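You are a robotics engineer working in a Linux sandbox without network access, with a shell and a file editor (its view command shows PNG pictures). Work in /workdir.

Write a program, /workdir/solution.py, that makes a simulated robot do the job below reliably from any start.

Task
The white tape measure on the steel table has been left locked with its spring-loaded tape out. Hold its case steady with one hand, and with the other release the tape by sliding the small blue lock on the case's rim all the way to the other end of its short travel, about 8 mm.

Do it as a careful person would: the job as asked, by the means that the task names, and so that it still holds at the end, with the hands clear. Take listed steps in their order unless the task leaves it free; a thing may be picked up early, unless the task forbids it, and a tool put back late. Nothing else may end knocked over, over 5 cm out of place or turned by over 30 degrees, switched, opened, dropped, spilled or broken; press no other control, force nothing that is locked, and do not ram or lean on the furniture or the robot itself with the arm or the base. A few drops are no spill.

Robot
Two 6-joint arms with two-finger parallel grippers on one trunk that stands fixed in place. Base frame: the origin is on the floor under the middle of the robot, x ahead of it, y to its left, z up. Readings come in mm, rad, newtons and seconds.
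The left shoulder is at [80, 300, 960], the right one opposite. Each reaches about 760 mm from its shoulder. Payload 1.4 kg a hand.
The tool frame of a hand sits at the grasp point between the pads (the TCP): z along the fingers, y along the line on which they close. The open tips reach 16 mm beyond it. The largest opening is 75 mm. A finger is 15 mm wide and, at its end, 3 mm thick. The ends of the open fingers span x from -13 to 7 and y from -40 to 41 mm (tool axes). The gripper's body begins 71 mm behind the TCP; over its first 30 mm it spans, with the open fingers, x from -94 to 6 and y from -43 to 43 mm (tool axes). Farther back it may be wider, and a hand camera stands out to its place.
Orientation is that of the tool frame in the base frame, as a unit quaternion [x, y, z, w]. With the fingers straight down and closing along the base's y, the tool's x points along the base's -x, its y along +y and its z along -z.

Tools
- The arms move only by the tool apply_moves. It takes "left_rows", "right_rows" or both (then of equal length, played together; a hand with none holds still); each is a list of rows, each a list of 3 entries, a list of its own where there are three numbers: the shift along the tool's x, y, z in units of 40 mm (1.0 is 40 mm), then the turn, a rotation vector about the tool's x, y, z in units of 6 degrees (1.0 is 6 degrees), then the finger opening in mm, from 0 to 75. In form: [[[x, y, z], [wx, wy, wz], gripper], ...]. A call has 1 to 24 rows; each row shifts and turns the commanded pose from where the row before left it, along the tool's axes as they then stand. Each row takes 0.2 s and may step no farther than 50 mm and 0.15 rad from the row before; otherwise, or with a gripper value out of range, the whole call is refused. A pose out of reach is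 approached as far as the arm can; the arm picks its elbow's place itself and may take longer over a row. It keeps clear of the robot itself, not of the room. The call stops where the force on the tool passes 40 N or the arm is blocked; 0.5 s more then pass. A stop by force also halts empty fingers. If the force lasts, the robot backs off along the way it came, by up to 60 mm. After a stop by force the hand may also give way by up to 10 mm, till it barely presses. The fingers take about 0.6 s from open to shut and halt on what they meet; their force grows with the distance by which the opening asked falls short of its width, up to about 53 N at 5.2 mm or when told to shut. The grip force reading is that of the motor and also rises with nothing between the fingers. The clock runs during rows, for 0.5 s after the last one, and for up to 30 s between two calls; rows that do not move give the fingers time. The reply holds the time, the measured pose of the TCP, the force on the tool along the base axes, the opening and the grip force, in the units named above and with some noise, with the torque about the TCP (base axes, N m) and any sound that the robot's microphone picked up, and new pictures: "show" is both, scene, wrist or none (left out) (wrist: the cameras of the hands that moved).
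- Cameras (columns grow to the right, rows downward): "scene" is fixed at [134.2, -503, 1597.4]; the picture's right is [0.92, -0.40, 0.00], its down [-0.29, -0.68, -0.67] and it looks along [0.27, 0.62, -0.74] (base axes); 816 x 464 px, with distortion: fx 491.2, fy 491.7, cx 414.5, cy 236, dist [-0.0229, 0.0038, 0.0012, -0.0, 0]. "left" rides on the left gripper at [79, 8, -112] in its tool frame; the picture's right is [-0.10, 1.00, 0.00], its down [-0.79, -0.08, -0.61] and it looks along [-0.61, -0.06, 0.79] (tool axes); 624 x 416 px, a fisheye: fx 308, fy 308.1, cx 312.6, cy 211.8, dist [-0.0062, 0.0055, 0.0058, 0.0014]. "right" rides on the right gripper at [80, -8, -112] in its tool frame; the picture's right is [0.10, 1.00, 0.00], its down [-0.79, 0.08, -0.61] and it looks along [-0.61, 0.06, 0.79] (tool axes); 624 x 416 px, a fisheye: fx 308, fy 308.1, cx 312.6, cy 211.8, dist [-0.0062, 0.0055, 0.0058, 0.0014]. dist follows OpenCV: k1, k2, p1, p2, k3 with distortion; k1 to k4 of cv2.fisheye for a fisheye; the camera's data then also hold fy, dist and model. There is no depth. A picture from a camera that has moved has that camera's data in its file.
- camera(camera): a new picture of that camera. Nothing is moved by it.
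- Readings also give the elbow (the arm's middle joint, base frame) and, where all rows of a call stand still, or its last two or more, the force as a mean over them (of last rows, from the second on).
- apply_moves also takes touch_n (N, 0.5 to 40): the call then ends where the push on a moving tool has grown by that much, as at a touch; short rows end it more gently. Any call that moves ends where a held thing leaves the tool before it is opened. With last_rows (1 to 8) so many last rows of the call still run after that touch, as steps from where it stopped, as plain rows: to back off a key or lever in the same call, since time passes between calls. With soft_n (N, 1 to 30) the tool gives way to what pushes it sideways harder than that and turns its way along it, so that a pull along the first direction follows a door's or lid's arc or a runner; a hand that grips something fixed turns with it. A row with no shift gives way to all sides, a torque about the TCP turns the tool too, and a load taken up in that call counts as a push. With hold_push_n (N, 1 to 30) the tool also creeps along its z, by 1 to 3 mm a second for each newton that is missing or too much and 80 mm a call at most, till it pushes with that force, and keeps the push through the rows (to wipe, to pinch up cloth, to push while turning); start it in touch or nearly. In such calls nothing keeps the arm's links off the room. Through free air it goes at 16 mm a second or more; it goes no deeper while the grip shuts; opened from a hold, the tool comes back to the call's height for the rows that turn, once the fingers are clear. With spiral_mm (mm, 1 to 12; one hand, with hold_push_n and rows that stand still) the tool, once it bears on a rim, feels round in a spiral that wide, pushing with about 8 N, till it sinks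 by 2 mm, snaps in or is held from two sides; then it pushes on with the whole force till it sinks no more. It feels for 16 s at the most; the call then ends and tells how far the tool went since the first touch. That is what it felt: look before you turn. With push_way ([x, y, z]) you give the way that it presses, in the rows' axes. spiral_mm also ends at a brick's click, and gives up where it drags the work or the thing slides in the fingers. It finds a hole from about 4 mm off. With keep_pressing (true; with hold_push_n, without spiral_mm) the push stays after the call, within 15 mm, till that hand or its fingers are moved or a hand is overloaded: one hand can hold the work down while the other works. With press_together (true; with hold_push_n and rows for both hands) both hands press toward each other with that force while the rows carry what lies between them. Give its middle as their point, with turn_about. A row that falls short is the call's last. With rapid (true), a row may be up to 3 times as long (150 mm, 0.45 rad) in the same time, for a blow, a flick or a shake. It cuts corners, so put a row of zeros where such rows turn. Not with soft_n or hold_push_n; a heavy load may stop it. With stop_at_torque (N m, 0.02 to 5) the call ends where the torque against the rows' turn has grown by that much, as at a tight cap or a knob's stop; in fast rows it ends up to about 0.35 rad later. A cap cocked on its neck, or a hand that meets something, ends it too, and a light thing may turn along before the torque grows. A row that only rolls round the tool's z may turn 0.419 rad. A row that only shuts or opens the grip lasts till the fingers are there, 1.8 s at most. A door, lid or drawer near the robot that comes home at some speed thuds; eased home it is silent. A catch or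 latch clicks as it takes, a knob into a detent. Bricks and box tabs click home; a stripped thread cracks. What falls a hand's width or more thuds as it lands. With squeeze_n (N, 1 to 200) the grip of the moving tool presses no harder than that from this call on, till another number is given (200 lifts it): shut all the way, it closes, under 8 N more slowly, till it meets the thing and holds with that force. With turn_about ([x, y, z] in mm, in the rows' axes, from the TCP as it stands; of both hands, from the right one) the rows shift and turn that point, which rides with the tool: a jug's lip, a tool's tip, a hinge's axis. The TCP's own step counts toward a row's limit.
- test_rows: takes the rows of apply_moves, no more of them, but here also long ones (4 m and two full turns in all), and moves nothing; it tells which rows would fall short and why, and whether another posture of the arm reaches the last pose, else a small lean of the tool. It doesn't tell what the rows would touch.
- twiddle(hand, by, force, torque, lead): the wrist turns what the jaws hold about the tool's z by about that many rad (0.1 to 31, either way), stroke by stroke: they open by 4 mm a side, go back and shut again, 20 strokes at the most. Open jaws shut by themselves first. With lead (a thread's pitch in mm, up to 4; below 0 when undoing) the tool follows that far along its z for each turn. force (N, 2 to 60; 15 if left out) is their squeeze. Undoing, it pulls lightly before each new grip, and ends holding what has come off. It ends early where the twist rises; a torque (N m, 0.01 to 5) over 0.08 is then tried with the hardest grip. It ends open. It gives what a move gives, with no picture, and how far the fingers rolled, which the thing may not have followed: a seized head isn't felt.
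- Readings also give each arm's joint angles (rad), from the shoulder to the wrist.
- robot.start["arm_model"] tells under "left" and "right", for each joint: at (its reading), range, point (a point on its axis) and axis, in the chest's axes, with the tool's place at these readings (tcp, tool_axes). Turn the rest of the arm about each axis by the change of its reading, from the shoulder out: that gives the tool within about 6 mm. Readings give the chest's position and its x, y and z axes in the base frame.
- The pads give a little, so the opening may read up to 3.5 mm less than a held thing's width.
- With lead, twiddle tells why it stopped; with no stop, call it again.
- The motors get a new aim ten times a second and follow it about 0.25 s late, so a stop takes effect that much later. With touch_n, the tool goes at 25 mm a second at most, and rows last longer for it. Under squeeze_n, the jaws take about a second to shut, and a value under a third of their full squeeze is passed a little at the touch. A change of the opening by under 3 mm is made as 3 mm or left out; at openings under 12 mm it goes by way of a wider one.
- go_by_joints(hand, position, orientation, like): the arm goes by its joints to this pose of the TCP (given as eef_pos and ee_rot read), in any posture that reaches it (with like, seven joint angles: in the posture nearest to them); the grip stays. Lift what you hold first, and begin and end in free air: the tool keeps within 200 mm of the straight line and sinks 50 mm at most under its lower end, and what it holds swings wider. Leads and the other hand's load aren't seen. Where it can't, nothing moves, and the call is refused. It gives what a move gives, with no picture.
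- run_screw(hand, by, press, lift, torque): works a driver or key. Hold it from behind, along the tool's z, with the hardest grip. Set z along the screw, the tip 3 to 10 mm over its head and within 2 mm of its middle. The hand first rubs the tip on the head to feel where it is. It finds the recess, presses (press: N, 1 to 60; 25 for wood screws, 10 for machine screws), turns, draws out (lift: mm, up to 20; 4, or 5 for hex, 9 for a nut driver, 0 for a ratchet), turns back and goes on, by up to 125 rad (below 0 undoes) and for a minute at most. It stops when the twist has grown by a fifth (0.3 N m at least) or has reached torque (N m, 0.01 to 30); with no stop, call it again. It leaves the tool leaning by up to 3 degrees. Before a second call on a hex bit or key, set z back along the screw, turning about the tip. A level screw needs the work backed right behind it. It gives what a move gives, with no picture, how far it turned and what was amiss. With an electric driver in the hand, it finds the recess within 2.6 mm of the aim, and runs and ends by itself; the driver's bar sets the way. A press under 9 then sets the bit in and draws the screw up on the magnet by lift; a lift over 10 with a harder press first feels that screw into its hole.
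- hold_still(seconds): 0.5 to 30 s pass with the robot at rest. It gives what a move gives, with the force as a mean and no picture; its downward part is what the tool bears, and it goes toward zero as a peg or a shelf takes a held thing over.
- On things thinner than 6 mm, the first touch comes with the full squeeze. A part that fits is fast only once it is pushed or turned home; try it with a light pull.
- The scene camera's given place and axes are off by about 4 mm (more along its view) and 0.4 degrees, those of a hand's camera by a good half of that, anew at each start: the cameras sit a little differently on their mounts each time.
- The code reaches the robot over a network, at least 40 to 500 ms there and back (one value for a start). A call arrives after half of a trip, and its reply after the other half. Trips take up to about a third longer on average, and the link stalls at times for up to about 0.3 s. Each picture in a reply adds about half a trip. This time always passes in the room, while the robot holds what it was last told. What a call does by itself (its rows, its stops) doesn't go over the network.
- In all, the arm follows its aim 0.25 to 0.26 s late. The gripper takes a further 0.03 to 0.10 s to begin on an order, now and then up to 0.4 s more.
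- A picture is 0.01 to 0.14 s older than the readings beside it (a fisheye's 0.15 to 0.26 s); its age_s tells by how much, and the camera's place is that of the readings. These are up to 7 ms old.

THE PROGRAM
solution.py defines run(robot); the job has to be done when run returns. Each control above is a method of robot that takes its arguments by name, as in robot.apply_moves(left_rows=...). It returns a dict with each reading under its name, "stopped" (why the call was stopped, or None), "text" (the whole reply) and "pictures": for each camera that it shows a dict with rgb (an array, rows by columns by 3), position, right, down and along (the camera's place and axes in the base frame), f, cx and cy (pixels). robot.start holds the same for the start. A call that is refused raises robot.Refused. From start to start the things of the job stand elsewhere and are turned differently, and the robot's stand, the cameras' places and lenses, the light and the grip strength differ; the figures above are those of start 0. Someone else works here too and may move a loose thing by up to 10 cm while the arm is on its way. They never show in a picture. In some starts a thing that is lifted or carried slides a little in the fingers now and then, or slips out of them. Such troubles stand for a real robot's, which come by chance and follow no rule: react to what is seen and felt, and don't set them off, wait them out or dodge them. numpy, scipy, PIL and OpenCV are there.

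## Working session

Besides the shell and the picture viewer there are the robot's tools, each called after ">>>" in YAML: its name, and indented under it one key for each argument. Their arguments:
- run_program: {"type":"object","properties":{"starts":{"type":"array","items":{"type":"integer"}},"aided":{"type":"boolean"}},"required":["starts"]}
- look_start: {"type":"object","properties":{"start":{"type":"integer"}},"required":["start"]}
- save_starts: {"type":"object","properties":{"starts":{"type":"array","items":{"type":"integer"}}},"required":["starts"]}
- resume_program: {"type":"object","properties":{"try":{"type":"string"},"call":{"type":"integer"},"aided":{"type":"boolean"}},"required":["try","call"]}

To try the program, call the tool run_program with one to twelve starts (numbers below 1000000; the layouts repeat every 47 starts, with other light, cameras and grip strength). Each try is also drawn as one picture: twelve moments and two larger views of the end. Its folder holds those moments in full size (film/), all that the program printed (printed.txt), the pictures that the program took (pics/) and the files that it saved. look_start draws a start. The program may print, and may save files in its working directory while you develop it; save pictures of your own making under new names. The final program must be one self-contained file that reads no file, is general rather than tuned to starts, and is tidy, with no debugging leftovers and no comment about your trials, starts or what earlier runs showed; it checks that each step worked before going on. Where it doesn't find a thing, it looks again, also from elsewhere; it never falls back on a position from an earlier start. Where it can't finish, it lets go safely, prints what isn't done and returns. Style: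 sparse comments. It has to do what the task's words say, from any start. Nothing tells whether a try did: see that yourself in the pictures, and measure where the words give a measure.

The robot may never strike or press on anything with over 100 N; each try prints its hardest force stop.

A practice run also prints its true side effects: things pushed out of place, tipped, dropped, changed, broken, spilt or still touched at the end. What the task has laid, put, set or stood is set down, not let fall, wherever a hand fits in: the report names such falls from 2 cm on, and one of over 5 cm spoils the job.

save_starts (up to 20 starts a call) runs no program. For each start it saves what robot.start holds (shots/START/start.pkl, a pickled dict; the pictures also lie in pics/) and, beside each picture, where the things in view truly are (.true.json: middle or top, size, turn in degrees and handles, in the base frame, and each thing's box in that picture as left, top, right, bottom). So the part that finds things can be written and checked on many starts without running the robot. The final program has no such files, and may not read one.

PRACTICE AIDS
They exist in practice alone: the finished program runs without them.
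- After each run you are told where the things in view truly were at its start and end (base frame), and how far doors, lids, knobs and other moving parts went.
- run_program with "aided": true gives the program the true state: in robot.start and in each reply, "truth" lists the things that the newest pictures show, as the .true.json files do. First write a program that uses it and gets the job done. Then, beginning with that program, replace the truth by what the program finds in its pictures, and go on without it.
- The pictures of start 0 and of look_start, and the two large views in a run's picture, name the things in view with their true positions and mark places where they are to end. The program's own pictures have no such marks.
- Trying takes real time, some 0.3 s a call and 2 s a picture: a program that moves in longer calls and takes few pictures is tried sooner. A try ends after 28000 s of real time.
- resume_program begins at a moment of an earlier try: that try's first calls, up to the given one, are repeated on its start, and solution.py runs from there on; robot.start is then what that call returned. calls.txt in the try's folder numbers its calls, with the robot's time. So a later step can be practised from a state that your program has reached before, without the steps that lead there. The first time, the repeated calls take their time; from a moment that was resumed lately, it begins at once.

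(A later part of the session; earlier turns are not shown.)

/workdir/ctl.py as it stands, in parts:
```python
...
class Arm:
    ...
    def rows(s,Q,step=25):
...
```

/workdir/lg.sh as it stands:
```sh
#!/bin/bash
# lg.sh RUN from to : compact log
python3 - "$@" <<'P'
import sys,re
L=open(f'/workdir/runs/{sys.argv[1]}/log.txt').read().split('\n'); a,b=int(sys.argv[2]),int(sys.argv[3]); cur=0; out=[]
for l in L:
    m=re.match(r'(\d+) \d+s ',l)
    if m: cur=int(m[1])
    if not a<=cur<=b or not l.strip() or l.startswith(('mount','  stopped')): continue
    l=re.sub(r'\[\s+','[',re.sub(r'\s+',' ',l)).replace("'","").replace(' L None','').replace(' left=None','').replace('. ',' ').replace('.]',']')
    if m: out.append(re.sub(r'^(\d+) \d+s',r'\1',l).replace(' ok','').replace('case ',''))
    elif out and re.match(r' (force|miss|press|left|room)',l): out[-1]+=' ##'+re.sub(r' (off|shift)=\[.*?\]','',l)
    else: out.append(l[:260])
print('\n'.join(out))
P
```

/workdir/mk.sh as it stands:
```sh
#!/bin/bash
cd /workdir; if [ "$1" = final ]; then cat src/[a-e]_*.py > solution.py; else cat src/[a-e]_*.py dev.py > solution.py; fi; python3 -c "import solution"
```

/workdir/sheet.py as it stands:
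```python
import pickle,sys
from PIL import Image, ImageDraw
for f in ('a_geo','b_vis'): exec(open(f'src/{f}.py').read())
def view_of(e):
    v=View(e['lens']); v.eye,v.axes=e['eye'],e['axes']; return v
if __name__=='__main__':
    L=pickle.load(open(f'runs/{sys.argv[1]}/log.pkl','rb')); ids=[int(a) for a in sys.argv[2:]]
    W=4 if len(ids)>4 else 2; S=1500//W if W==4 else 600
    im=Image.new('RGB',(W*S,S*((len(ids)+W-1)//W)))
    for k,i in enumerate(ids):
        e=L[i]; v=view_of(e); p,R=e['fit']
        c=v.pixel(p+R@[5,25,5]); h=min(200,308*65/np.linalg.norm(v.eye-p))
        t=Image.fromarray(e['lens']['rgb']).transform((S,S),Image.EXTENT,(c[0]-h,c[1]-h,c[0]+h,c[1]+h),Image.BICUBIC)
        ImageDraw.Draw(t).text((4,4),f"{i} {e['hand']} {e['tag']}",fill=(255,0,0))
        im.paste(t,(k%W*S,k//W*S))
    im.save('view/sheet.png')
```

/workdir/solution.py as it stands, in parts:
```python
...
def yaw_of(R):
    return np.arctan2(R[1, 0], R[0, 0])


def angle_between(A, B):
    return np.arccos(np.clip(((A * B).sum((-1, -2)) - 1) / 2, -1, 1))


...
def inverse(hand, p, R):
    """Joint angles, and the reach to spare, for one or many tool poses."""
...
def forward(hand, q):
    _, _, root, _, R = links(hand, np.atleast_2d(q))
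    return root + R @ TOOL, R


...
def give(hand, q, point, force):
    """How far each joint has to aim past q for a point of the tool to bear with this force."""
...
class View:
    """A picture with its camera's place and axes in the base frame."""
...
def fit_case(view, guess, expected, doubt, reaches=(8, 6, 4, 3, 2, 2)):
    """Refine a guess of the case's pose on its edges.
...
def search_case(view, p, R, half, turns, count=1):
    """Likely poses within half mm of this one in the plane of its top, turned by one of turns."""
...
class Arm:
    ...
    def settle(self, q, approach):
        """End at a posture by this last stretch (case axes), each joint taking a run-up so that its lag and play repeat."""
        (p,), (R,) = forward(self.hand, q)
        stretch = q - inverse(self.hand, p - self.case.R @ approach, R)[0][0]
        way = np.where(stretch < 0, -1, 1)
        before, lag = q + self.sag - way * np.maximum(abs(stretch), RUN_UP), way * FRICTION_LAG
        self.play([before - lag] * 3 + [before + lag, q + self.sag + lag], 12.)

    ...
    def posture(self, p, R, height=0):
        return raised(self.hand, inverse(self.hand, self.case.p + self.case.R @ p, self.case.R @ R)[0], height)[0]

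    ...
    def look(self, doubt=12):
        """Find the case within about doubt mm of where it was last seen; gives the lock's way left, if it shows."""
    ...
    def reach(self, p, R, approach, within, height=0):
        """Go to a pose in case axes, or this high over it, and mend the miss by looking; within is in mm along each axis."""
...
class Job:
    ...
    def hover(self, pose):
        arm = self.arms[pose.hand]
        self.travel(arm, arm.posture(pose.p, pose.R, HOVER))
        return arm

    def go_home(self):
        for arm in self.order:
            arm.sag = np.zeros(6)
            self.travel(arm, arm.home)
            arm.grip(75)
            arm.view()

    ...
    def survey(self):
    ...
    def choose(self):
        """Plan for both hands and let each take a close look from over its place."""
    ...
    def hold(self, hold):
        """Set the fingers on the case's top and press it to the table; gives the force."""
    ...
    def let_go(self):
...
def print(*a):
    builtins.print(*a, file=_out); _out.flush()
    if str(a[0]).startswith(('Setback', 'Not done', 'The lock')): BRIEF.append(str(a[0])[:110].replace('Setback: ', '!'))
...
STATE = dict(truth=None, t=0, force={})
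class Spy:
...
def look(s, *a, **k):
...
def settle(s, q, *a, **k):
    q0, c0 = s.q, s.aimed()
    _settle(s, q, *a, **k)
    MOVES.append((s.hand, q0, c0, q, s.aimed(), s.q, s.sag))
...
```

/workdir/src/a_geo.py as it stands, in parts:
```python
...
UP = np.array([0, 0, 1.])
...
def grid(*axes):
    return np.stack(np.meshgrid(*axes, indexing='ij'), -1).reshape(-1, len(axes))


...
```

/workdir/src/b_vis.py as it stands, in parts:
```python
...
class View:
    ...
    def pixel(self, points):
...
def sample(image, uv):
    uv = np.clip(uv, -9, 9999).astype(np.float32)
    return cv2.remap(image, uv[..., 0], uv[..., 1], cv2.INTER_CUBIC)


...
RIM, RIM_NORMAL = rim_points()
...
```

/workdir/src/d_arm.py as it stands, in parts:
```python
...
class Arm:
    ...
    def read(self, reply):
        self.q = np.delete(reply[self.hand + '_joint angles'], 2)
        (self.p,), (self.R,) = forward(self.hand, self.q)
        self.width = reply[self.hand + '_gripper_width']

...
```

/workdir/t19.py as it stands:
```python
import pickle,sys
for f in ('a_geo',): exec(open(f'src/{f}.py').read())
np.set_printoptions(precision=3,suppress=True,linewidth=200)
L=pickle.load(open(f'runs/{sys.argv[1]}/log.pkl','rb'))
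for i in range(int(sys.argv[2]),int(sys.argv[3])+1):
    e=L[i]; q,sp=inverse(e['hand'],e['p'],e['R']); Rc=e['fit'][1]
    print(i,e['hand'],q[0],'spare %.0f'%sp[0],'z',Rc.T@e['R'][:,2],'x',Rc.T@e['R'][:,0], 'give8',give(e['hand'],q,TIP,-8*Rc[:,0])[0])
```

>>> run_program:
  starts: [5,29,2,18,30,35]
  aided: true

```text
start 5: the program ran to its end; ended at 80 s after 46 calls; force stops 0; side effects: none; picture: runs/019_start5/film.png
truly, at the start (base frame, mm): second tape measure middle [621.0, 244.0, 885.0], turned -149.0 degrees; second tape lock slider middle [631.0, 201.0, 885.0], slid to 8.0 (shut 0.0, open 8.0); second tape hook middle [507.0, 215.0, 885.0], slid to 90.5 (shut 0.0, open 275.0); second fourth tape length middle [564.0, 248.0, 885.0], slid to 35.5 (shut 0.0, open 220.0)
truly, at the end (base frame, mm): second tape measure middle [621.0, 244.0, 885.0], turned -149.0 degrees; second tape lock slider middle [631.0, 201.0, 885.0], slid to 8.0 (shut 0.0, open 8.0); second fourth tape length middle [564.0, 248.0, 885.0], slid to 35.5 (shut 0.0, open 220.0); second tape hook middle [507.0, 215.0, 885.0], slid to 90.5 (shut 0.0, open 275.0)
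truly, parts that move: second tape lock slider slides from 0 (shut) to 8 (open) mm: 8 at the start, 8 to 8 on the way, 8 at the end; second tape hook slides from 0 (shut) to 275 (open) mm: 90.5 at the start, 90.5 to 90.5 on the way, 90.5 at the end; second fourth tape length slides from 0 (shut) to 220 (open) mm: 35.5 at the start, 35.5 to 35.5 on the way, 35.5 at the end; second third tape length slides from 0 (shut) to 165 (open) mm: -0 at the start, -0 to -0 on the way, -0 at the end; second first tape length slides from 0 (shut) to 55 (open) mm: -0 at the start, -0 to -0 on the way, -0 at the end
!the hands can't both reach the tape measure. !the hands can't both reach the tape measure. Not done: the lock isn't known to be at the other end.

start 29: the program ran to its end; ended at 193 s after 161 calls; force stops 0; side effects: none; picture: runs/019_start29/film.png
truly, at the start (base frame, mm): second tape measure middle [541.0, 99.0, 885.0], turned -98.0 degrees; second tape lock slider middle [581.0, 79.0, 885.0], slid to 8.0 (shut 0.0, open 8.0); second first tape length middle [507.0, 92.0, 885.0], slid to -0.0 (shut 0.0, open 55.0); second fourth tape length middle [503.0, 57.0, 885.0], slid to 35.5 (shut 0.0, open 220.0); second tape hook middle [492.0, -8.0, 885.0], slid to 90.5 (shut 0.0, open 275.0)
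truly, at the end (base frame, mm): second tape measure middle [541.0, 99.0, 885.0], turned -97.0 degrees; second tape lock slider middle [582.0, 88.0, 885.0], slid to 0.0 (shut 0.0, open 8.0); second tape hook middle [504.0, 82.0, 885.0], slid to -0.0 (shut 0.0, open 275.0)
truly, parts that move: second tape lock slider slides from 0 (shut) to 8 (open) mm: 8 at the start, -0 to 8 on the way, 0 at the end; second first tape length slides from 0 (shut) to 55 (open) mm: -0 at the start, -0 to -0 on the way, -0 at the end; second fourth tape length slides from 0 (shut) to 220 (open) mm: 35.5 at the start, -0 to 35.5 on the way, -0 at the end; second tape hook slides from 0 (shut) to 275 (open) mm: 90.5 at the start, -0 to 90.5 on the way, -0 at the end; second third tape length slides from 0 (shut) to 165 (open) mm: -0 at the start, -0 to -0 on the way, -0 at the end
N18 looks 15 miss [0.0, 0.2, -1.6] w23/25: 6>1.0 7>3.1 7>3.5 8>6.9 8>7.8 8>7.9 9>8.0 L=1.0 The lock is at the other end and the tape is released.

start 2: the program ran to its end; ended at 166 s after 167 calls; force stops 0; side effects: none; picture: runs/019_start2/film.png
truly, at the start (base frame, mm): second tape measure middle [556.0, 23.0, 885.0], turned -63.0 degrees; second tape lock slider middle [600.0, 29.0, 885.0], slid to 8.0 (shut 0.0, open 8.0); second tape hook middle [576.0, -93.0, 885.0], slid to 90.5 (shut 0.0, open 275.0); second fourth tape length middle [548.0, -33.0, 885.0], slid to 35.5 (shut 0.0, open 220.0)
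truly, at the end (base frame, mm): second tape measure middle [556.0, 23.0, 885.0], turned -63.0 degrees; second tape lock slider middle [596.0, 37.0, 885.0], slid to 0.0 (shut 0.0, open 8.0); second tape hook middle [536.0, -12.0, 885.0], slid to -0.0 (shut 0.0, open 275.0)
truly, parts that move: second tape lock slider slides from 0 (shut) to 8 (open) mm: 8 at the start, -0 to 8 on the way, 0 at the end; second tape hook slides from 0 (shut) to 275 (open) mm: 90.5 at the start, -0 to 90.5 on the way, -0 at the end; second fourth tape length slides from 0 (shut) to 220 (open) mm: 35.5 at the start, -0 to 35.5 on the way, -0 at the end
N12 looks 18 miss [1.7, 1.2, -3.6] w29/28: 5>0.9 6>3.1 6>3.5 7>5.4 7>7.7 7>8.2 8>8.1 L=0.25 The lock is at the other end and the tape is released.

start 18: the program ran to its end; ended at 215 s after 164 calls; force stops 0; side effects: none; picture: runs/019_start18/film.png
truly, at the start (base frame, mm): second tape measure middle [564.0, 228.0, 885.0], turned 127.0 degrees; second tape lock slider middle [522.0, 214.0, 885.0], slid to 8.0 (shut 0.0, open 8.0); second tape hook middle [523.0, 338.0, 885.0], slid to 90.5 (shut 0.0, open 275.0); second fourth tape length middle [561.0, 285.0, 885.0], slid to 35.5 (shut 0.0, open 220.0)
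truly, at the end (base frame, mm): second tape measure middle [564.0, 228.0, 885.0], turned 128.0 degrees; second tape lock slider middle [523.0, 213.0, 885.0], slid to 7.4 (shut 0.0, open 8.0); second tape hook middle [523.0, 338.0, 885.0], slid to 89.8 (shut 0.0, open 275.0); second fourth tape length middle [561.0, 284.0, 885.0], slid to 34.8 (shut 0.0, open 220.0)
truly, parts that move: second tape lock slider slides from 0 (shut) to 8 (open) mm: 8 at the start, 7.4 to 8 on the way, 7.4 at the end; second tape hook slides from 0 (shut) to 275 (open) mm: 90.5 at the start, 89.8 to 90.5 on the way, 89.8 at the end; second fourth tape length slides from 0 (shut) to 220 (open) mm: 35.5 at the start, 34.8 to 35.5 on the way, 34.8 at the end
!the right arm was held up: stopped in row 2 (right hand): the arm was blocked (hand on something outs N8 looks 22 miss [0.1, -1.1, 0.4] w29/28: !the right arm was held up: stopped in row 2 (right hand): the arm was blocked; the commanded pose is  L=7.5 !the lock is 8 mm short of its stop. Not done: the lock isn't known to be at the other end.

start 30: the program ran to its end; ended at 62 s after 36 calls; force stops 0; side effects: none; picture: runs/019_start30/film.png
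truly, at the start (base frame, mm): second tape measure middle [584.0, 244.0, 885.0], turned -123.0 degrees; second tape lock slider middle [611.0, 209.0, 885.0], slid to 8.0 (shut 0.0, open 8.0); second fourth tape length middle [531.0, 223.0, 885.0], slid to 35.5 (shut 0.0, open 220.0); second tape hook middle [494.0, 168.0, 885.0], slid to 90.5 (shut 0.0, open 275.0)
truly, at the end (base frame, mm): second tape measure middle [584.0, 244.0, 885.0], turned -123.0 degrees; second tape lock slider middle [611.0, 209.0, 885.0], slid to 8.0 (shut 0.0, open 8.0); second fourth tape length middle [531.0, 223.0, 885.0], slid to 35.5 (shut 0.0, open 220.0); second third tape length middle [551.0, 253.0, 885.0], slid to -0.0 (shut 0.0, open 165.0); second first tape length middle [550.0, 253.0, 885.0], slid to -0.0 (shut 0.0, open 55.0); second tape hook middle [494.0, 168.0, 885.0], slid to 90.5 (shut 0.0, open 275.0)
truly, parts that move: second tape lock slider slides from 0 (shut) to 8 (open) mm: 8 at the start, 8 to 8 on the way, 8 at the end; second fourth tape length slides from 0 (shut) to 220 (open) mm: 35.5 at the start, 35.5 to 35.5 on the way, 35.5 at the end; second tape hook slides from 0 (shut) to 275 (open) mm: 90.5 at the start, 90.5 to 90.5 on the way, 90.5 at the end; second third tape length slides from 0 (shut) to 165 (open) mm: -0 at the start, -0 to -0 on the way, -0 at the end; second first tape length slides from 0 (shut) to 55 (open) mm: -0 at the start, -0 to -0 on the way, -0 at the end
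!the tape measure isn't where it was. !the tape measure isn't where it was. Not done: the lock isn't known to be at the other end.

start 35: the program ran to its end; ended at 319 s after 312 calls; force stops 0; side effects: none; picture: runs/019_start35/film.png
truly, at the start (base frame, mm): second tape measure middle [611.0, -29.0, 885.0], turned -51.0 degrees; second tape lock slider middle [652.0, -13.0, 885.0], slid to 8.0 (shut 0.0, open 8.0); second tape hook middle [656.0, -138.0, 885.0], slid to 90.5 (shut 0.0, open 275.0); second fourth tape length middle [615.0, -86.0, 885.0], slid to 35.5 (shut 0.0, open 220.0)
truly, at the end (base frame, mm): second tape measure middle [616.0, -32.0, 885.0], turned -47.0 degrees; second tape lock slider middle [653.0, -11.0, 885.0], slid to 3.9 (shut 0.0, open 8.0); second tape hook middle [605.0, -72.0, 885.0], slid to -0.0 (shut 0.0, open 275.0)
truly, parts that move: second tape lock slider slides from 0 (shut) to 8 (open) mm: 8 at the start, 3.9 to 8 on the way, 3.9 at the end; second tape hook slides from 0 (shut) to 275 (open) mm: 90.5 at the start, -0 to 90.5 on the way, -0 at the end; second fourth tape length slides from 0 (shut) to 220 (open) mm: 35.5 at the start, -0 to 35.5 on the way, -0 at the end
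N12 looks 16 miss [-1.5, 0.3, -2.0] w28/26: !the left arm was held up: stopped in row 2 (left hand): the arm was blocked; the commanded pose is no L=6.5 !the lock is 6 mm short of its stop. N13 looks 47 miss [-0.6, -0.0, -2.9] w28/27: 7>1.5 7>1.6 !the left arm was held up: stopped in row 2 (left hand): the arm was blocked; the commanded pose is no L=4.25 !the lock is 4 mm short of its stop. Not done: the lock isn't known to be at the other end.
```

```bash
cd /workdir && ./lg.sh 019_start18 3 30 | cut -c1-250 | sed -E 's/tilt \[[^]]*\] //' | grep -v "^Setback"; echo; ./lg.sh 019_start30 0 5 | cut -c1-200; echo;  ./lg.sh 019_start35 15 20 | cut -c1-220| sed -E 's/tilt \[[^]]*\] //' | grep -v "^Setback"; ./lg.sh 019_start35 46 56 | cut -c1-220| sed -E 's/tilt \[[^]]*\] //' | grep -v "^Setback"; python3 t19.py 019_start35 15 17
```

```text
3 r hold 151 50 [564.1 228.2 891.2] 126.4 tip [-23 -6.5 57.9] F [-0 8 -0] L 8.0 | [564.0, 228.0] 127.0 lock 8.0
4 r hold 113 37 [567 227.4 891.2] 126.2 tip [-23.4 -6.6 28.8] F [-0 -2 -1] L 8.0 | [564.0, 228.0] 127.0 lock 8.0
5 r hold 106 30 [569.1 226.5 891.2] 126.0 tip [-26.1 -9 21.7] F [1 1 -1] L 8.0 | [564.0, 228.0] 127.0 lock 8.0
6 r hold 123 43 [567.6 227.6 891.8] 126.1 tip [-25.9 -9.4 27.3] F [-1 1 0] L 7.75 | [564.0, 228.0] 127.0 lock 8.0
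7 r hold 98 31 [567.1 226.4 888.5] 126.1 tip [-24.9 -9.4 21.4] F [1 0 5] L 7.75 | [564.0, 228.0] 127.0 lock 8.0 ## press=4.0 miss=[1.3 0.8 -1.6] lag=55.8
 > stopped in row 2 (right hand): the arm was blocked (hand on something outside); the commanded pose is now the measured one
8 l choose 129 49 [565.2 227.4 884.9] 125.9 tip [8 48.2 65 ] F [1 -0 2] L 8.0 | [564.0, 228.0] 128.0 lock 8.0
9 r choose 136 51 [561 228.6 887.3] 125.5 tip [-8.5 17.7 88.4] F [0 9 -0] L 7.75 | [564.0, 228.0] 128.0 lock 8.0
 hold right {room: 7.93, cost: 4.79, p: [-33.27, 15.3, 27.66], q: [0.6, 1.25, 0.79, -0.1, 1.05, 1.49], foot: [7.5, -3.0, 16.0], press: 7.63, point: [-20.0, 6.0, 20.0], opening: 0.0} z [0.44 -0.85 -0.29] x [0.88 0.47 -0.02]
 slide left {cost: 2.76, p: [18.23, 56.12, 7.37], q: [0.17, 0.28, 2.05, 0.06, 1.69, 0.89], opening: 38.05, overlap: 2.98, lift: 0.0} z [-0.42 -0.54 -0.73] x [-0.27 0.84 -0.47]
10 r hold 156 51 [563.7 226.2 889.3] 126.0 tip [-15.8 5.4 88.6] F [0 1 1] L 7.5 | [564.0, 228.0] 128.0 lock 8.0
11 r hold 129 45 [565 228.1 889.8] 126.5 tip [-23.8 5.2 42.6] F [-1 5 -0] L 8.0 | [564.0, 228.0] 128.0 lock 8.0
12 r hold 106 37 [566.7 227.6 889.5] 126.1 tip [-24.5 4.1 27.8] F [-0 -0 2] L 7.75 | [564.0, 228.0] 128.0 lock 8.0
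13 r hold 121 44 [567.2 227.3 890.3] 126.4 tip [-26.9 2.3 29.2] F [-0 -4 1] L 8.0 | [564.0, 228.0] 128.0 lock 8.0
14 r hold 99 25 [567 227.1 887.7] 126.3 tip [-25.4 2.8 21.7] F [-0 2 4] L 8.0 | [564.0, 228.0] 128.0 lock 8.0 ## press=4.0 miss=[0.7 1.1 -1.2] lag=41.3
15 r hold 93 23 [566.8 226.4 886 ] 126.4 tip [-25.4 3 21.6] F [-0 -6 7] L 8.25 | [564.0, 228.0] 128.0 lock 8.0 ## press=7.6 miss=[0.8 1.2 -1.4] lag=85.4
16 l pinch 119 45 [565.1 227.2 885.6] 126.2 tip [9.5 42.1 66.4] F [1 -1 3] L 8.0 | [564.0, 228.0] 128.0 lock 8.0
 slide left {cost: 2.76, p: [18.23, 56.12, 7.37], q: [0.17, 0.28, 2.04, 0.07, 1.69, 0.89], opening: 38.05, overlap: 2.98, lift: 0.0} z [-0.42 -0.54 -0.73] x [-0.27 0.84 -0.47] ## room=5.9
17 l pinch 118 45 [565.6 228.4 886.6] 126.7 tip [8.8 42.1 67 ] F [3 2 -1] L 8.25 | [564.0, 228.0] 128.0 lock 8.0
18 l pinch 91 37 [565 227.6 886 ] 127.1 tip [19.6 60.9 29.8] F [3 4 -1] L 8.5 | [564.0, 228.0] 128.0 lock 8.0 ## miss=[0.1 -1.6 20.2]
19 l pinch 67 15 [564.6 226.8 885 ] 126.7 tip [20.3 62.8 10 ] F [3 2 0] L 8.75 | [564.0, 228.0] 128.0 lock 8.0 ## miss=[0.8 0.3 0.4]
20 l pinch 49 15 [565.6 226.7 885.8] 126.5 tip [10.6 46.5 -3.2] F [2 3 1] L 8.5 | [564.0, 228.0] 128.0 lock 8.0 ## miss=[-1 -1 1.1]
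21 l pinch 44 13 [565.3 226.8 885.4] 126.9 tip [11.7 46.4 -4 ] F [1 3 2] L 7.75 | [564.0, 228.0] 128.0 lock 7.4 ## miss=[0.1 -1.1 0.4] width=28.8 expected=28.0
 > stopped in row 2 (right hand): the arm was blocked; the commanded pose is now the measured one
22 l withdraw 65 20 [564.5 223.8 885.8] 126.8 tip [20.8 66 13.7] F [-3 -3 -1] L 8.0 | [564.0, 228.0] 128.0 lock 7.4 ## left=8.0
23 l check 157 60 [565.1 223.7 885.5] 125.5 tip [36.9 74 78.8] F [-0 -1 1] L 7.5 | [564.0, 228.0] 128.0 lock 7.4
Not done: the lock isnt known to be at the other end.

0 r choose FAIL 24 6 [638.1 274.9 897.4] -133.1 tilt [-4 1] tip [14.3 53.5 76.9] F [7 -2 0] | [584.0, 244.0] -123.0 lock 8.0
Setback: the tape measure isnt where it was.
1 r choose FAIL 29 4 [610 255.3 910.6] -121.6 tilt [0.5 2.9] tip [13.6 51.7 80.2] F [-1 1 1] | [584.0, 244.0] -123.0 lock 8.0
Setback: the tape measure isnt where it was.
Not done: the lock isnt known to be at the other end.

15 l pinch 99 36 [616 -34.5 875.2] -51.4 tip [19.4 50.1 -3.6] F [-0 2 1] | [611.0, -29.0] -51.0 lock 8.0 ## miss=[-1.5 0.3 -2 ] width=27.5 expected=26.1
16 l slide 99 35 [617.4 -32.3 875.7] -51.1 tip [19.4 50.1 -3.6] F [-3 -1 0] | [611.0, -29.0] -51.0 lock 8.0 ## force=2 weight=0.0 gone=0.0 lag=9.5 width=27.5
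17 l slide 97 36 [616.9 -32.1 874.9] -51.2 tip [19.4 50.2 -3.6] F [5 3 1] | [611.0, -29.0] -51.0 lock 8.0 ## force=3.0 weight=0.0 gone=-0.0 lag=12.6 width=27.5
18 l slide 98 35 [617.3 -30.9 875.2] -51.2 tip [19.3 50.2 -3.6] F [1 -0 0] | [611.0, -29.0] -51.0 lock 7.9 ## force=4.0 weight=0.9 gone=0.1 lag=25.9 width=27.5
19 l slide 100 34 [616.7 -30.3 872.7] -51.0 tip [19.2 50.1 -3.6] F [-2 -3 3] | [611.0, -29.0] -51.0 lock 7.7 ## force=5.0 weight=3.4 gone=0.3 lag=54.0 width=27.5
20 l slide 98 34 [616.5 -29.5 872.6] -51.0 tip [19.1 50.1 -3.7] F [5 1 6] | [611.0, -29.0] -51.0 lock 7.7 ## force=6.0 weight=5.2 gone=0.5 lag=76.8 width=27.5
46 l pinch 103 35 [619.5 -35.6 875.5] -49.4 tip [18.6 49.6 -4.9] F [-6 -1 -0] | [613.0, -31.0] -49.0 lock 6.2 ## miss=[-0.6 -0 -2.9] width=27.9 expected=26.6
47 l slide 100 35 [619.8 -33.9 875.9] -49.4 tip [18.6 49.6 -4.9] F [-3 -3 -0] | [613.0, -31.0] -49.0 lock 6.2 ## force=2 weight=0.0 gone=-0.1 lag=7.4 width=27.9
48 l slide 105 36 [620.1 -32.8 876.1] -49.2 tip [18.6 49.7 -4.9] F [3 1 1] | [613.0, -31.0] -49.0 lock 6.2 ## force=3.0 weight=0.0 gone=0.1 lag=10.9 width=27.9
49 l slide 101 35 [620.1 -32.5 875.6] -49.1 tip [18.6 49.6 -5 ] F [3 2 2] | [613.0, -31.0] -49.0 lock 6.1 ## force=4.0 weight=0.1 gone=0.1 lag=15.4 width=27.9
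50 l slide 102 36 [619.3 -31.9 875 ] -49.2 tip [18.4 49.7 -5 ] F [6 2 4] | [613.0, -31.0] -49.0 lock 6.0 ## force=5.0 weight=2.6 gone=0.3 lag=45.2 width=27.9
51 l slide 100 36 [617.8 -31.3 872.6] -49.1 tip [18.1 49.6 -5.1] F [4 -0 6] | [613.0, -31.0] -49.0 lock 5.6 ## force=6.0 weight=5.1 gone=0.7 lag=72.2 width=27.9
52 l slide 101 36 [617.8 -30.3 872.9] -49.0 tip [17.5 49.7 -5.2] F [7 3 7] | [613.0, -31.0] -49.0 lock 4.8 ## force=7.0 weight=5.3 gone=1.5 lag=77.0 width=27.9
53 l slide 101 36 [617.5 -30.3 872.2] -49.0 tip [17.4 49.7 -5.2] F [6 2 7] | [613.0, -31.0] -49.0 lock 4.7 ## force=7.0 weight=5.3 gone=1.6 lag=76.4 width=27.9
 > stopped in row 2 (left hand): the arm was blocked; the commanded pose is now the measured one
54 l withdraw 99 35 [621.6 -32.4 875.2] -47.8 tip [3.3 50.7 4.4] F [7 3 0] | [616.0, -32.0] -47.0 lock 3.9

55 l check 146 59 [619.5 -29.9 881.3] -49.3 tip [-35.4 21.9 60.7] F [-6 -2 -2] L 4.25 | [616.0, -32.0] -47.0 lock 3.9
Not done: the lock isnt known to be at the other end.
15 left [0.332 1.18  0.73  0.377 1.208 1.189] spare 15 z [ 0.814  0.059 -0.578] x [ 0.05  -0.998 -0.032] give8 [-0.028  0.004  0.014  0.104  0.012 -0.02 ]
16 left [0.328 1.18  0.728 0.379 1.208 1.189] spare 15 z [ 0.814  0.059 -0.578] x [ 0.05  -0.998 -0.031] give8 [-0.028  0.004  0.014  0.104  0.012 -0.02 ]
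17 left [0.328 1.175 0.742 0.368 1.208 1.187] spare 16 z [ 0.815  0.061 -0.576] x [ 0.051 -0.998 -0.034] give8 [-0.028  0.004  0.014  0.104  0.012 -0.02 ]
```

```bash
cd /workdir && python3 - <<'P'
import pickle
from PIL import Image, ImageDraw
exec(open('sheet.py').read().split("if __name__")[0])
L=pickle.load(open('runs/019_start30/log.pkl','rb'))
im=Image.new('RGB',(1248,416))
for k,e in enumerate(L[:2]):
    t=Image.fromarray(e['lens']['rgb']); v=view_of(e); d=ImageDraw.Draw(t)
    for key,col in (('prior','red'),('fit','lime')):
        p,R=e[key]
        for u in v.pixel(p+(RIM+20*UP)@R.T): d.point(tuple(u),fill=col)
    im.paste(t,(624*k,0))
im.save('view/a.png')
P
```

```text
(no output)
```

View /workdir/view/a.png

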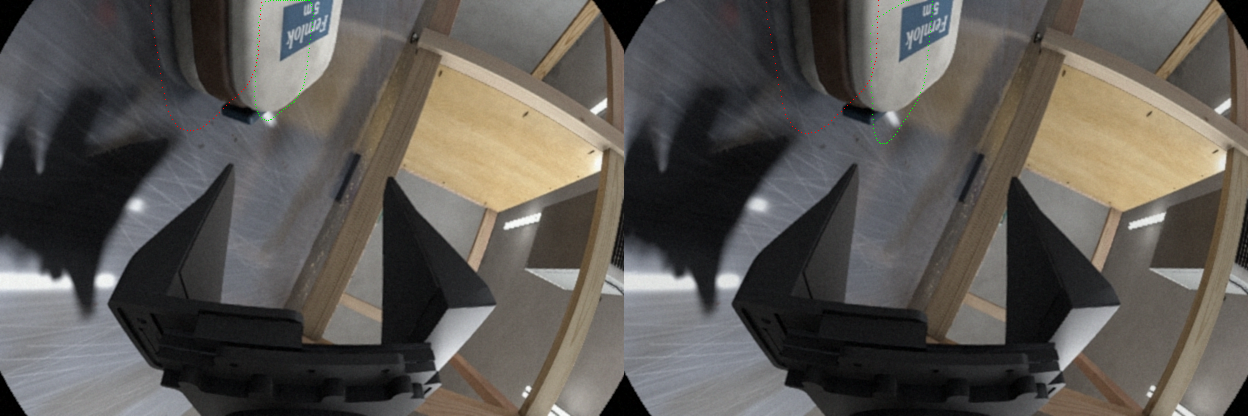

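```bash
cd /workdir && cat > t21.py <<'P'
import pickle,sys,re
for f in ('a_geo','b_vis'): exec(open(f'src/{f}.py').read())
np.set_printoptions(precision=1,suppress=True,linewidth=200)
L=pickle.load(open(f'runs/{sys.argv[1]}/log.pkl','rb'))
e=L[int(sys.argv[2])]; case=SimpleNamespace(p=e['prior'][0],R=e['prior'][1])
v=View(e['lens']); v.eye,v.axes=e['eye'],e['axes']
print(case.p,np.degrees(yaw_of(case.R)),inverse(e['hand'],e['p'],e['R'])[0].round(2).tolist())
for h in range(-20,51,10):
    for g in search_case(v,case.p+h*UP,case.R,50,np.radians(np.arange(-16,17,4)),2):
        f=fit_case(v,g,case.R,40/np.array([12,12,8,7])); print(h,'%.2f'%g.score,f.edges,f.label,f.p,'%.1f'%np.degrees(yaw_of(f.R)),np.degrees(f.R[:2,2]))
P
python3 t21.py 019_start30 0
cat > x3.py <<'P'

_play = Arm.play
def play(s, *a, **k):
    before = s.q; aim0 = s.aim; rows = []
    _rows = s.rows_to
    def spy(*aa):
        for r in _rows(*aa): rows.append(r[1]); yield r
    s.rows_to = spy; err = None
    try: _play(s, *a, **k)
    except Setback as e: err = e; raise
    finally:
        del s.rows_to
        q = before if err else s.q; (p,), (R,) = forward(s.hand, q); aim = rows[-1]
        if np.linalg.norm(aim[0] - p) > 60 and s.down:
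            builtins.print(s.hand[0], len(rows), 'lag %.1f' % np.linalg.norm(aim[0] - p), (aim[0] - p).round(), 'ang %.3f' % angle_between(aim[1], R), (inverse(s.hand, *aim)[0][0] - q).round(3).tolist(), 'el %.2f' % inverse(s.hand, *aim)[0][0][2], str(err)[35:75] if err else '')
Arm.play = play
ATTEMPTS = 1
P
./mk.sh; cat x3.py >> solution.py
```

```text
[582.7 244.3 885. ] -123.09929821588743 [[0.66, 1.13, 0.8, -0.07, 1.52, 1.44]]
-20 0.28 0 0 [600.2 190.3 865.7] -138.3 [-3.1 -3.5]
-20 0.25 0 0 [592.  179.8 865. ] -119.1 [0. 0.]
-10 0.26 0 0 [577.9 178.3 884. ] -137.6 [-2. -5.]
-10 0.22 0 0 [569.9 185.  881.3] -132.7 [-4.8 -2.8]
0 0.24 19 0 [581.  188.3 888.7] -133.6 [-4.7 -5.6]
0 0.23 0 0 [598.8 239.8 885. ] -135.1 [0. 0.]
10 0.23 28 9 [624.2 274.9 895.4] -127.2 [-2.6  0.7]
10 0.21 0 0 [566.4 275.2 895. ] -139.1 [0. 0.]
20 0.35 47 14 [649.3 286.7 897.3] -128.3 [-6.5 -0.1]
20 0.31 49 35 [632.2 292.  899.3] -127.3 [-4.2 -0.9]
30 0.34 76 34 [576.9 260.9 923.8] -124.8 [-5.1 -4.1]
30 0.28 29 16 [611.  265.8 912. ] -127.1 [ 2.  -5.3]
40 0.26 0 0 [608.1 226.6 925. ] -131.1 [0. 0.]
40 0.25 0 0 [596.6 214.4 925. ] -135.1 [0. 0.]
50 0.35 42 19 [544.6 247.5 932.4] -128.8 [-4.7  3. ]
50 0.27 0 0 [578.7 217.1 935. ] -131.1 [0. 0.]
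```

>>> run_program:
  starts: [18,35]
  aided: true

```text
start 18: the program ran to its end; ended at 63 s after 45 calls; force stops 0; side effects: none; picture: runs/020_start18/film.png
truly, at the start (base frame, mm): second tape measure middle [564.0, 228.0, 885.0], turned 127.0 degrees; second tape lock slider middle [522.0, 214.0, 885.0], slid to 8.0 (shut 0.0, open 8.0); second tape hook middle [523.0, 338.0, 885.0], slid to 90.5 (shut 0.0, open 275.0); second fourth tape length middle [561.0, 285.0, 885.0], slid to 35.5 (shut 0.0, open 220.0)
truly, at the end (base frame, mm): second tape measure middle [564.0, 228.0, 885.0], turned 127.0 degrees; second tape lock slider middle [522.0, 214.0, 885.0], slid to 8.0 (shut 0.0, open 8.0); second fourth tape length middle [561.0, 285.0, 885.0], slid to 35.4 (shut 0.0, open 220.0); second tape hook middle [523.0, 338.0, 885.0], slid to 90.4 (shut 0.0, open 275.0)
truly, parts that move: second tape lock slider slides from 0 (shut) to 8 (open) mm: 8 at the start, 8 to 8 on the way, 8 at the end; second tape hook slides from 0 (shut) to 275 (open) mm: 90.5 at the start, 90.4 to 90.5 on the way, 90.4 at the end; second fourth tape length slides from 0 (shut) to 220 (open) mm: 35.5 at the start, 35.4 to 35.5 on the way, 35.4 at the end
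r 4 lag 93.9 [-22. -14. -90.] ang 0.247 [0.004, 0.079, 0.013, 0.173, 0.013, -0.043] el 0.72 in row 2 (right hand): the arm was block
!the right arm was held up: stopped in row 2 (right hand): the arm was blocked (hand on something outs Not done: the lock isn't known to be at the other end.

start 35: the program ran to its end; ended at 161 s after 176 calls; force stops 0; side effects: none; picture: runs/020_start35/film.png
truly, at the start (base frame, mm): second tape measure middle [611.0, -29.0, 885.0], turned -51.0 degrees; second tape lock slider middle [652.0, -13.0, 885.0], slid to 8.0 (shut 0.0, open 8.0); second tape hook middle [656.0, -138.0, 885.0], slid to 90.5 (shut 0.0, open 275.0); second fourth tape length middle [615.0, -86.0, 885.0], slid to 35.5 (shut 0.0, open 220.0)
truly, at the end (base frame, mm): second tape measure middle [611.0, -29.0, 885.0], turned -50.0 degrees; second tape lock slider middle [647.0, -7.0, 885.0], slid to 0.0 (shut 0.0, open 8.0); second tape hook middle [598.0, -68.0, 885.0], slid to -0.0 (shut 0.0, open 275.0)
truly, parts that move: second tape lock slider slides from 0 (shut) to 8 (open) mm: 8 at the start, -0 to 8 on the way, 0 at the end; second tape hook slides from 0 (shut) to 275 (open) mm: 90.5 at the start, -0 to 90.5 on the way, -0 at the end; second fourth tape length slides from 0 (shut) to 220 (open) mm: 35.5 at the start, -0 to 35.5 on the way, -0 at the end
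r 5 lag 77.1 [-30. -19. -68.] ang 0.229 [0.003, 0.069, 0.035, 0.125, 0.068, -0.031] el 1.01 
r 2 lag 91.4 [-36. -22. -81.] ang 0.269 [0.005, 0.084, 0.043, 0.14, 0.085, -0.034] el 1.01 
r 1 lag 91.4 [-34. -26. -81.] ang 0.266 [-0.001, 0.082, 0.045, 0.134, 0.091, -0.04] el 1.01 
r 1 lag 91.8 [-32. -28. -81.] ang 0.267 [-0.003, 0.084, 0.04, 0.134, 0.102, -0.042] el 1.01 
r 1 lag 93.3 [-30. -32. -83.] ang 0.273 [-0.008, 0.086, 0.037, 0.137, 0.112, -0.043] el 1.01 
r 1 lag 93.1 [-27. -35. -82.] ang 0.272 [-0.012, 0.085, 0.036, 0.132, 0.121, -0.044] el 1.01 
l 2 lag 75.7 [-28.  25. -65.] ang 0.220 [-0.013, 0.041, 0.05, 0.132, 0.042, -0.029] el 0.74 
r 1 lag 93.7 [-24. -38. -82.] ang 0.273 [-0.016, 0.085, 0.035, 0.128, 0.129, -0.044] el 1.01 
l 1 lag 79.0 [-29.  28. -68.] ang 0.232 [-0.016, 0.045, 0.045, 0.146, 0.044, -0.032] el 0.75 
r 1 lag 93.7 [-22. -40. -82.] ang 0.271 [-0.019, 0.083, 0.039, 0.119, 0.137, -0.045] el 1.01 
l 1 lag 82.0 [-31.  30. -70.] ang 0.244 [-0.018, 0.044, 0.046, 0.157, 0.048, -0.035] el 0.75 
r 1 lag 93.1 [-21. -41. -81.] ang 0.269 [-0.02, 0.082, 0.039, 0.117, 0.139, -0.045] el 1.01 
l 1 lag 83.8 [-32.  32. -70.] ang 0.254 [-0.02, 0.048, 0.039, 0.171, 0.05, -0.038] el 0.76 
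r 1 lag 93.1 [-21. -40. -81.] ang 0.269 [-0.02, 0.082, 0.039, 0.117, 0.138, -0.045] el 1.01 
l 1 lag 85.6 [-33.  33. -72.] ang 0.256 [-0.021, 0.042, 0.055, 0.163, 0.051, -0.039] el 0.78 
r 1 lag 93.1 [-21. -40. -81.] ang 0.269 [-0.02, 0.082, 0.039, 0.117, 0.138, -0.045] el 1.01 
l 1 lag 87.5 [-33.  34. -73.] ang 0.267 [-0.021, 0.052, 0.036, 0.182, 0.058, -0.041] el 0.78 
r 1 lag 93.1 [-21. -40. -81.] ang 0.269 [-0.02, 0.082, 0.039, 0.117, 0.138, -0.045] el 1.01 
l 1 lag 86.2 [-33.  34. -72.] ang 0.264 [-0.02, 0.047, 0.044, 0.175, 0.064, -0.039] el 0.81 
r 1 lag 93.7 [-21. -40. -82.] ang 0.269 [-0.02, 0.082, 0.041, 0.116, 0.138, -0.045] el 1.01 
l 1 lag 87.3 [-35.  34. -72.] ang 0.269 [-0.02, 0.041, 0.053, 0.178, 0.063, -0.041] el 0.84 
r 1 lag 93.7 [-21. -40. -82.] ang 0.269 [-0.02, 0.082, 0.041, 0.116, 0.138, -0.045] el 1.01 
l 1 lag 91.6 [-38.  37. -75.] ang 0.286 [-0.024, 0.043, 0.05, 0.196, 0.062, -0.046] el 0.85 
r 1 lag 93.7 [-21. -40. -82.] ang 0.269 [-0.02, 0.082, 0.041, 0.116, 0.138, -0.045] el 1.01 
r 3 lag 92.3 [-36. -24. -81.] ang 0.271 [0.001, 0.084, 0.043, 0.142, 0.081, -0.038] el 1.01 
N12 looks 16 miss [-2.2, 0.2, -1.6] w28/26: 8>1.0 9>2.3 9>2.5 10>5.2 10>7.8 10>8.1 11>8.1 L=0.25 The lock is at the other end and the tape is released.
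```

```bash
cd /workdir && python3 - <<'P'
import re
def show(r,t0,t1):
    L=[l.split() for l in open(f'runs/{r}/calls.txt')]
    print(r,' '.join(f"{b[3][0]}{float(b[1])-float(a[1]):.1f}" + (f'@{b[1]}' if b[3][0]=='c' else '') for a,b in zip(L,L[1:]) if t0<float(b[1])<t1))
for r,ids in (('019_start35',(18,20)),('019_start35',(51,53)),('019_start18',(7,7)),('019_start18',(21,21)),('020_start18',(6,7)),('020_start35',(18,24))):
    T={int(m[1]):int(m[2]) for l in open(f'runs/{r}/log.txt') if (m:=re.match(r'(\d+) (\d+)s',l))}
    ids=[i for i in ids if i in T] or [max(T)]
    show(r,T[ids[0]]-1,T[ids[-1]]+8)
P
grep -h "blocked" runs/*/printed.txt runs/*/log.txt | grep -v "Setback\|stopped:" | cut -c1-110 | sort | uniq -c; grep -rn "block" e*.py ctl.py base.py x*.py t*.py | head
```

```text
019_start35 a1.2 t0.0 a1.0 c0.1@84.3 t0.3 a1.4 t0.1 a1.0 c0.0@87.1 t0.4 a1.3 t0.0 a1.0 c0.1@89.9 t0.3 a1.0 t0.1 a1.0 c0.1@92.4 t0.3 a1.4 t0.1 a1.2 t0.1 a1.2 t0.1
019_start35 a1.0 c0.1@259.6 t0.3 a1.1 t0.1 a1.0 c0.1@262.2 t0.2 a1.0 t0.1 a1.0 c0.1@264.6 t0.3 a1.5 t0.0 a1.2 t0.1 a1.2 t0.1 a1.2 t0.0 a1.0 t0.1
019_start18 a1.3 c0.2@63.0 t0.5 a1.3 t0.2 a1.5 t0.2 a1.2 t0.2 a2.5 t0.2
019_start18 a3.3 c0.1@158.9 t0.5 a1.3 t0.2 a1.6 t0.1 a1.4 t0.2 a1.3 t0.2 a1.1 t0.1
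020_start18 a1.1 c0.2@55.7 t0.4 a1.3 t0.2 a1.5 t0.2 a1.1 t0.1 a2.3
020_start35 a1.2 t0.1 a1.0 c0.1@83.5 t0.2 a1.4 t0.1 a1.0 c0.0@86.2 t0.3 a1.2 t0.1 a1.0 c0.1@88.9 t0.2 a1.0 t0.1 a1.0 c0.1@91.3 t0.2 a1.0 t0.1 a1.0 c0.1@93.7 t0.2 a1.0 t0.3 a1.0 c0.0@96.2 t0.3 a1.0 t0.1 a0.9 c0.1@98.6 t0.3 a1.0 t0.0 a1.0 c0.1@101.0 t0.3 a1.0 t0.0 a1.0 c0.1@103.4 t0.3 a1.0 t0.1 a1.0 c0.0@105.8
      2   > stopped in row 2 (left hand): the arm was blocked; the commanded pose is now the measured one
      3   > stopped in row 2 (right hand): the arm was blocked (hand on something outside); the commanded pose is now 
      1   > stopped in row 2 (right hand): the arm was blocked; the commanded pose is now the measured one
      1   > stopped in row 3 (left hand): the arm was blocked (hand on something outside); the commanded pose is now t
      4   > stopped in row 3 (right hand): the arm was blocked (hand on something outside); the commanded pose is now 
      2   > stopped in row 4 (right hand): the arm was blocked (hand on something outside); the commanded pose is now 
      1   > stopped in row 8 (left hand): the arm was blocked (hand on something outside); the commanded pose is now t
      1   > stopped in row 8 (right hand): the arm was blocked (hand on something outside); the commanded pose is now 
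      1 !the right arm was held up: stopped in row 2 (right hand): the arm was blocked (hand on something outs !the ri
      1 !the right arm was held up: stopped in row 2 (right hand): the arm was blocked (hand on something outs N8 look
      1 !the right arm was held up: stopped in row 2 (right hand): the arm was blocked (hand on something outs Not don
      1 N12 looks 16 miss [-1.5, 0.3, -2.0] w28/26: !the left arm was held up: stopped in row 2 (left hand): the arm w
      1 the left arm was held up: stopped in row 3 (left hand): the arm was blocked (hand on something outside); the c
      1 the right arm was held up: stopped in row 4 (right hand): the arm was blocked (hand on something outside); the
t18.py:13:            h,d=H; q=np.array([d['q']]); N=float(m[1]); blocked=any('blocked' in x for x in L[i+1:i+3])
t18.py:15:            if blocked: g=g*98/float(m[2])
t18.py:16:            print(r[5:],N,m[2],g[0],'ang %.2f'%angle_between(forward(h,q)[1],forward(h,q+g)[1])[0],'BLOCKED'*blocked)
```

```bash
cd /workdir && cat > x3.py <<'P'

def run(robot):
    job = Job(Spy(robot)); job.go_home(); job.survey(); hold, slide = job.choose()
    arm = job.hover(hold); arm.look(25); arm.opening, arm.down = float(hold.opening), True
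    for height, within in ((28, 10), (8, 4)): arm.reach(hold.p, hold.R, -8 * UP, within, height)
    arm.settle(arm.posture(hold.p, hold.R, -2), -8 * UP)
    q = arm.posture(hold.p, hold.R); g = give(arm.hand, q[None], hold.foot, -UP)[0]
    for name, step, still, per in (('small', .25, 1, 4), ('nostill', .25, 0, 4), ('big', 1., 1, 4), ('bignostill', 1., 0, 4), ('long', .5, 6, 24), ('small2', .25, 1, 4)):
        arm.play(q + arm.sag + 3 * g, 12., 1, 4, 1); out = []
        for N in np.arange(4, 12, step):
            aim = forward(arm.hand, q + arm.sag + N * g)[0][0]; lag = np.linalg.norm(aim - arm.p); t = STATE['t']
            try: arm.play(q + arm.sag + N * g, 25., still, per, 1)
            except Setback as e:
                builtins.print(name, N, 'lags', out[-4:], 'blocked at %.1f' % lag, (aim - arm.p).round(), '%.1fs' % (STATE['t'] - t), str(e)[35:55], STATE['force'][arm.hand]); break
            out.append(round(float(np.linalg.norm(aim - arm.p)), 1))
    job.order = [arm]; job.let_go()
P
./mk.sh; cat x3.py >> solution.py
```

```text
(no output)
```

>>> run_program:
  starts: [18]
  aided: true

```text
start 18: the program ran to its end; ended at 155 s after 178 calls; force stops 0; side effects: none; picture: runs/021_start18/film.png
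truly, at the start (base frame, mm): second tape measure middle [564.0, 228.0, 885.0], turned 127.0 degrees; second tape lock slider middle [522.0, 214.0, 885.0], slid to 8.0 (shut 0.0, open 8.0); second tape hook middle [523.0, 338.0, 885.0], slid to 90.5 (shut 0.0, open 275.0); second fourth tape length middle [561.0, 285.0, 885.0], slid to 35.5 (shut 0.0, open 220.0)
truly, at the end (base frame, mm): second tape measure middle [564.0, 228.0, 885.0], turned 127.0 degrees; second tape lock slider middle [522.0, 214.0, 885.0], slid to 8.0 (shut 0.0, open 8.0); second fourth tape length middle [562.0, 284.0, 885.0], slid to 34.5 (shut 0.0, open 220.0); second tape hook middle [523.0, 338.0, 885.0], slid to 89.5 (shut 0.0, open 275.0)
truly, parts that move: second tape lock slider slides from 0 (shut) to 8 (open) mm: 8 at the start, 8 to 8 on the way, 8 at the end; second tape hook slides from 0 (shut) to 275 (open) mm: 90.5 at the start, 89.5 to 90.5 on the way, 89.5 at the end; second fourth tape length slides from 0 (shut) to 220 (open) mm: 35.5 at the start, 34.5 to 35.5 on the way, 34.5 at the end
small 8.0 lags [80.3, 83.9, 87.2, 90.5] blocked at 93.6 [-19. -18. -99.] 1.7s in row 2 (right hand [ 4.   2.1 -0.1]
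nostill 7.0 lags [68.8, 70.9, 74.9, 78.6] blocked at 81.6 [-16. -15. -88.] 1.5s in row 1 (right hand [ 3.7  2.8 -0.5]
big 7.0 lags [45.8, 57.5, 69.2] blocked at 81.3 [-16. -15. -87.] 1.8s in row 2 (right hand [3.6 3.  0.3]
bignostill 8.0 lags [46.2, 57.2, 70.1, 80.9] blocked at 93.0 [-19. -18. -97.] 1.7s in row 1 (right hand [3.7 2.4 0.9]
long 7.5 lags [63.5, 69.4, 75.1, 81.5] blocked at 87.5 [-17. -17. -91.] 2.7s in row 7 (right hand [ 3.7  2.3 -0.1]
small2 7.0 lags [68.6, 72.3, 75.0, 77.5] blocked at 80.5 [-15. -16. -86.] 1.7s in row 2 (right hand [2.4 1.6 0.9]
```

```bash
cd /workdir && cat > t22.py <<'P'
import pickle,sys
from PIL import Image, ImageDraw
for f in ('a_geo','b_vis'): exec(open(f'src/{f}.py').read())
lay=pickle.load(open('lay.pkl','rb')); ids=[int(a) for a in sys.argv[1:]]
im=Image.new('RGB',(1500,300*((len(ids)+4)//5)))
for k,s in enumerate(ids):
    st=pickle.load(open(f'shots/{s}/start.pkl','rb')); v=View(st['pictures']['scene']); c=lay[s][0]
    a=np.arange(225,-225,-1.5); pts=grid(c[0]+a,c[1]+a,[865.]).reshape(300,300,3)
    t=Image.fromarray(sample(v.rgb,v.pixel(pts)).clip(0,255).astype(np.uint8)); d=ImageDraw.Draw(t)
    for r in (50,100): d.ellipse((150-r/1.5,150-r/1.5,150+r/1.5,150+r/1.5),outline='red')
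    d.text((3,3),f'{s} {c[:2]}',fill='yellow'); im.paste(t,(k%5*300,k//5*300))
im.save('view/a.png')
P
python3 t22.py 1 2 5 7 9 18 20 27 30 33 35 41 42 43 46
```

```text
(no output)
```

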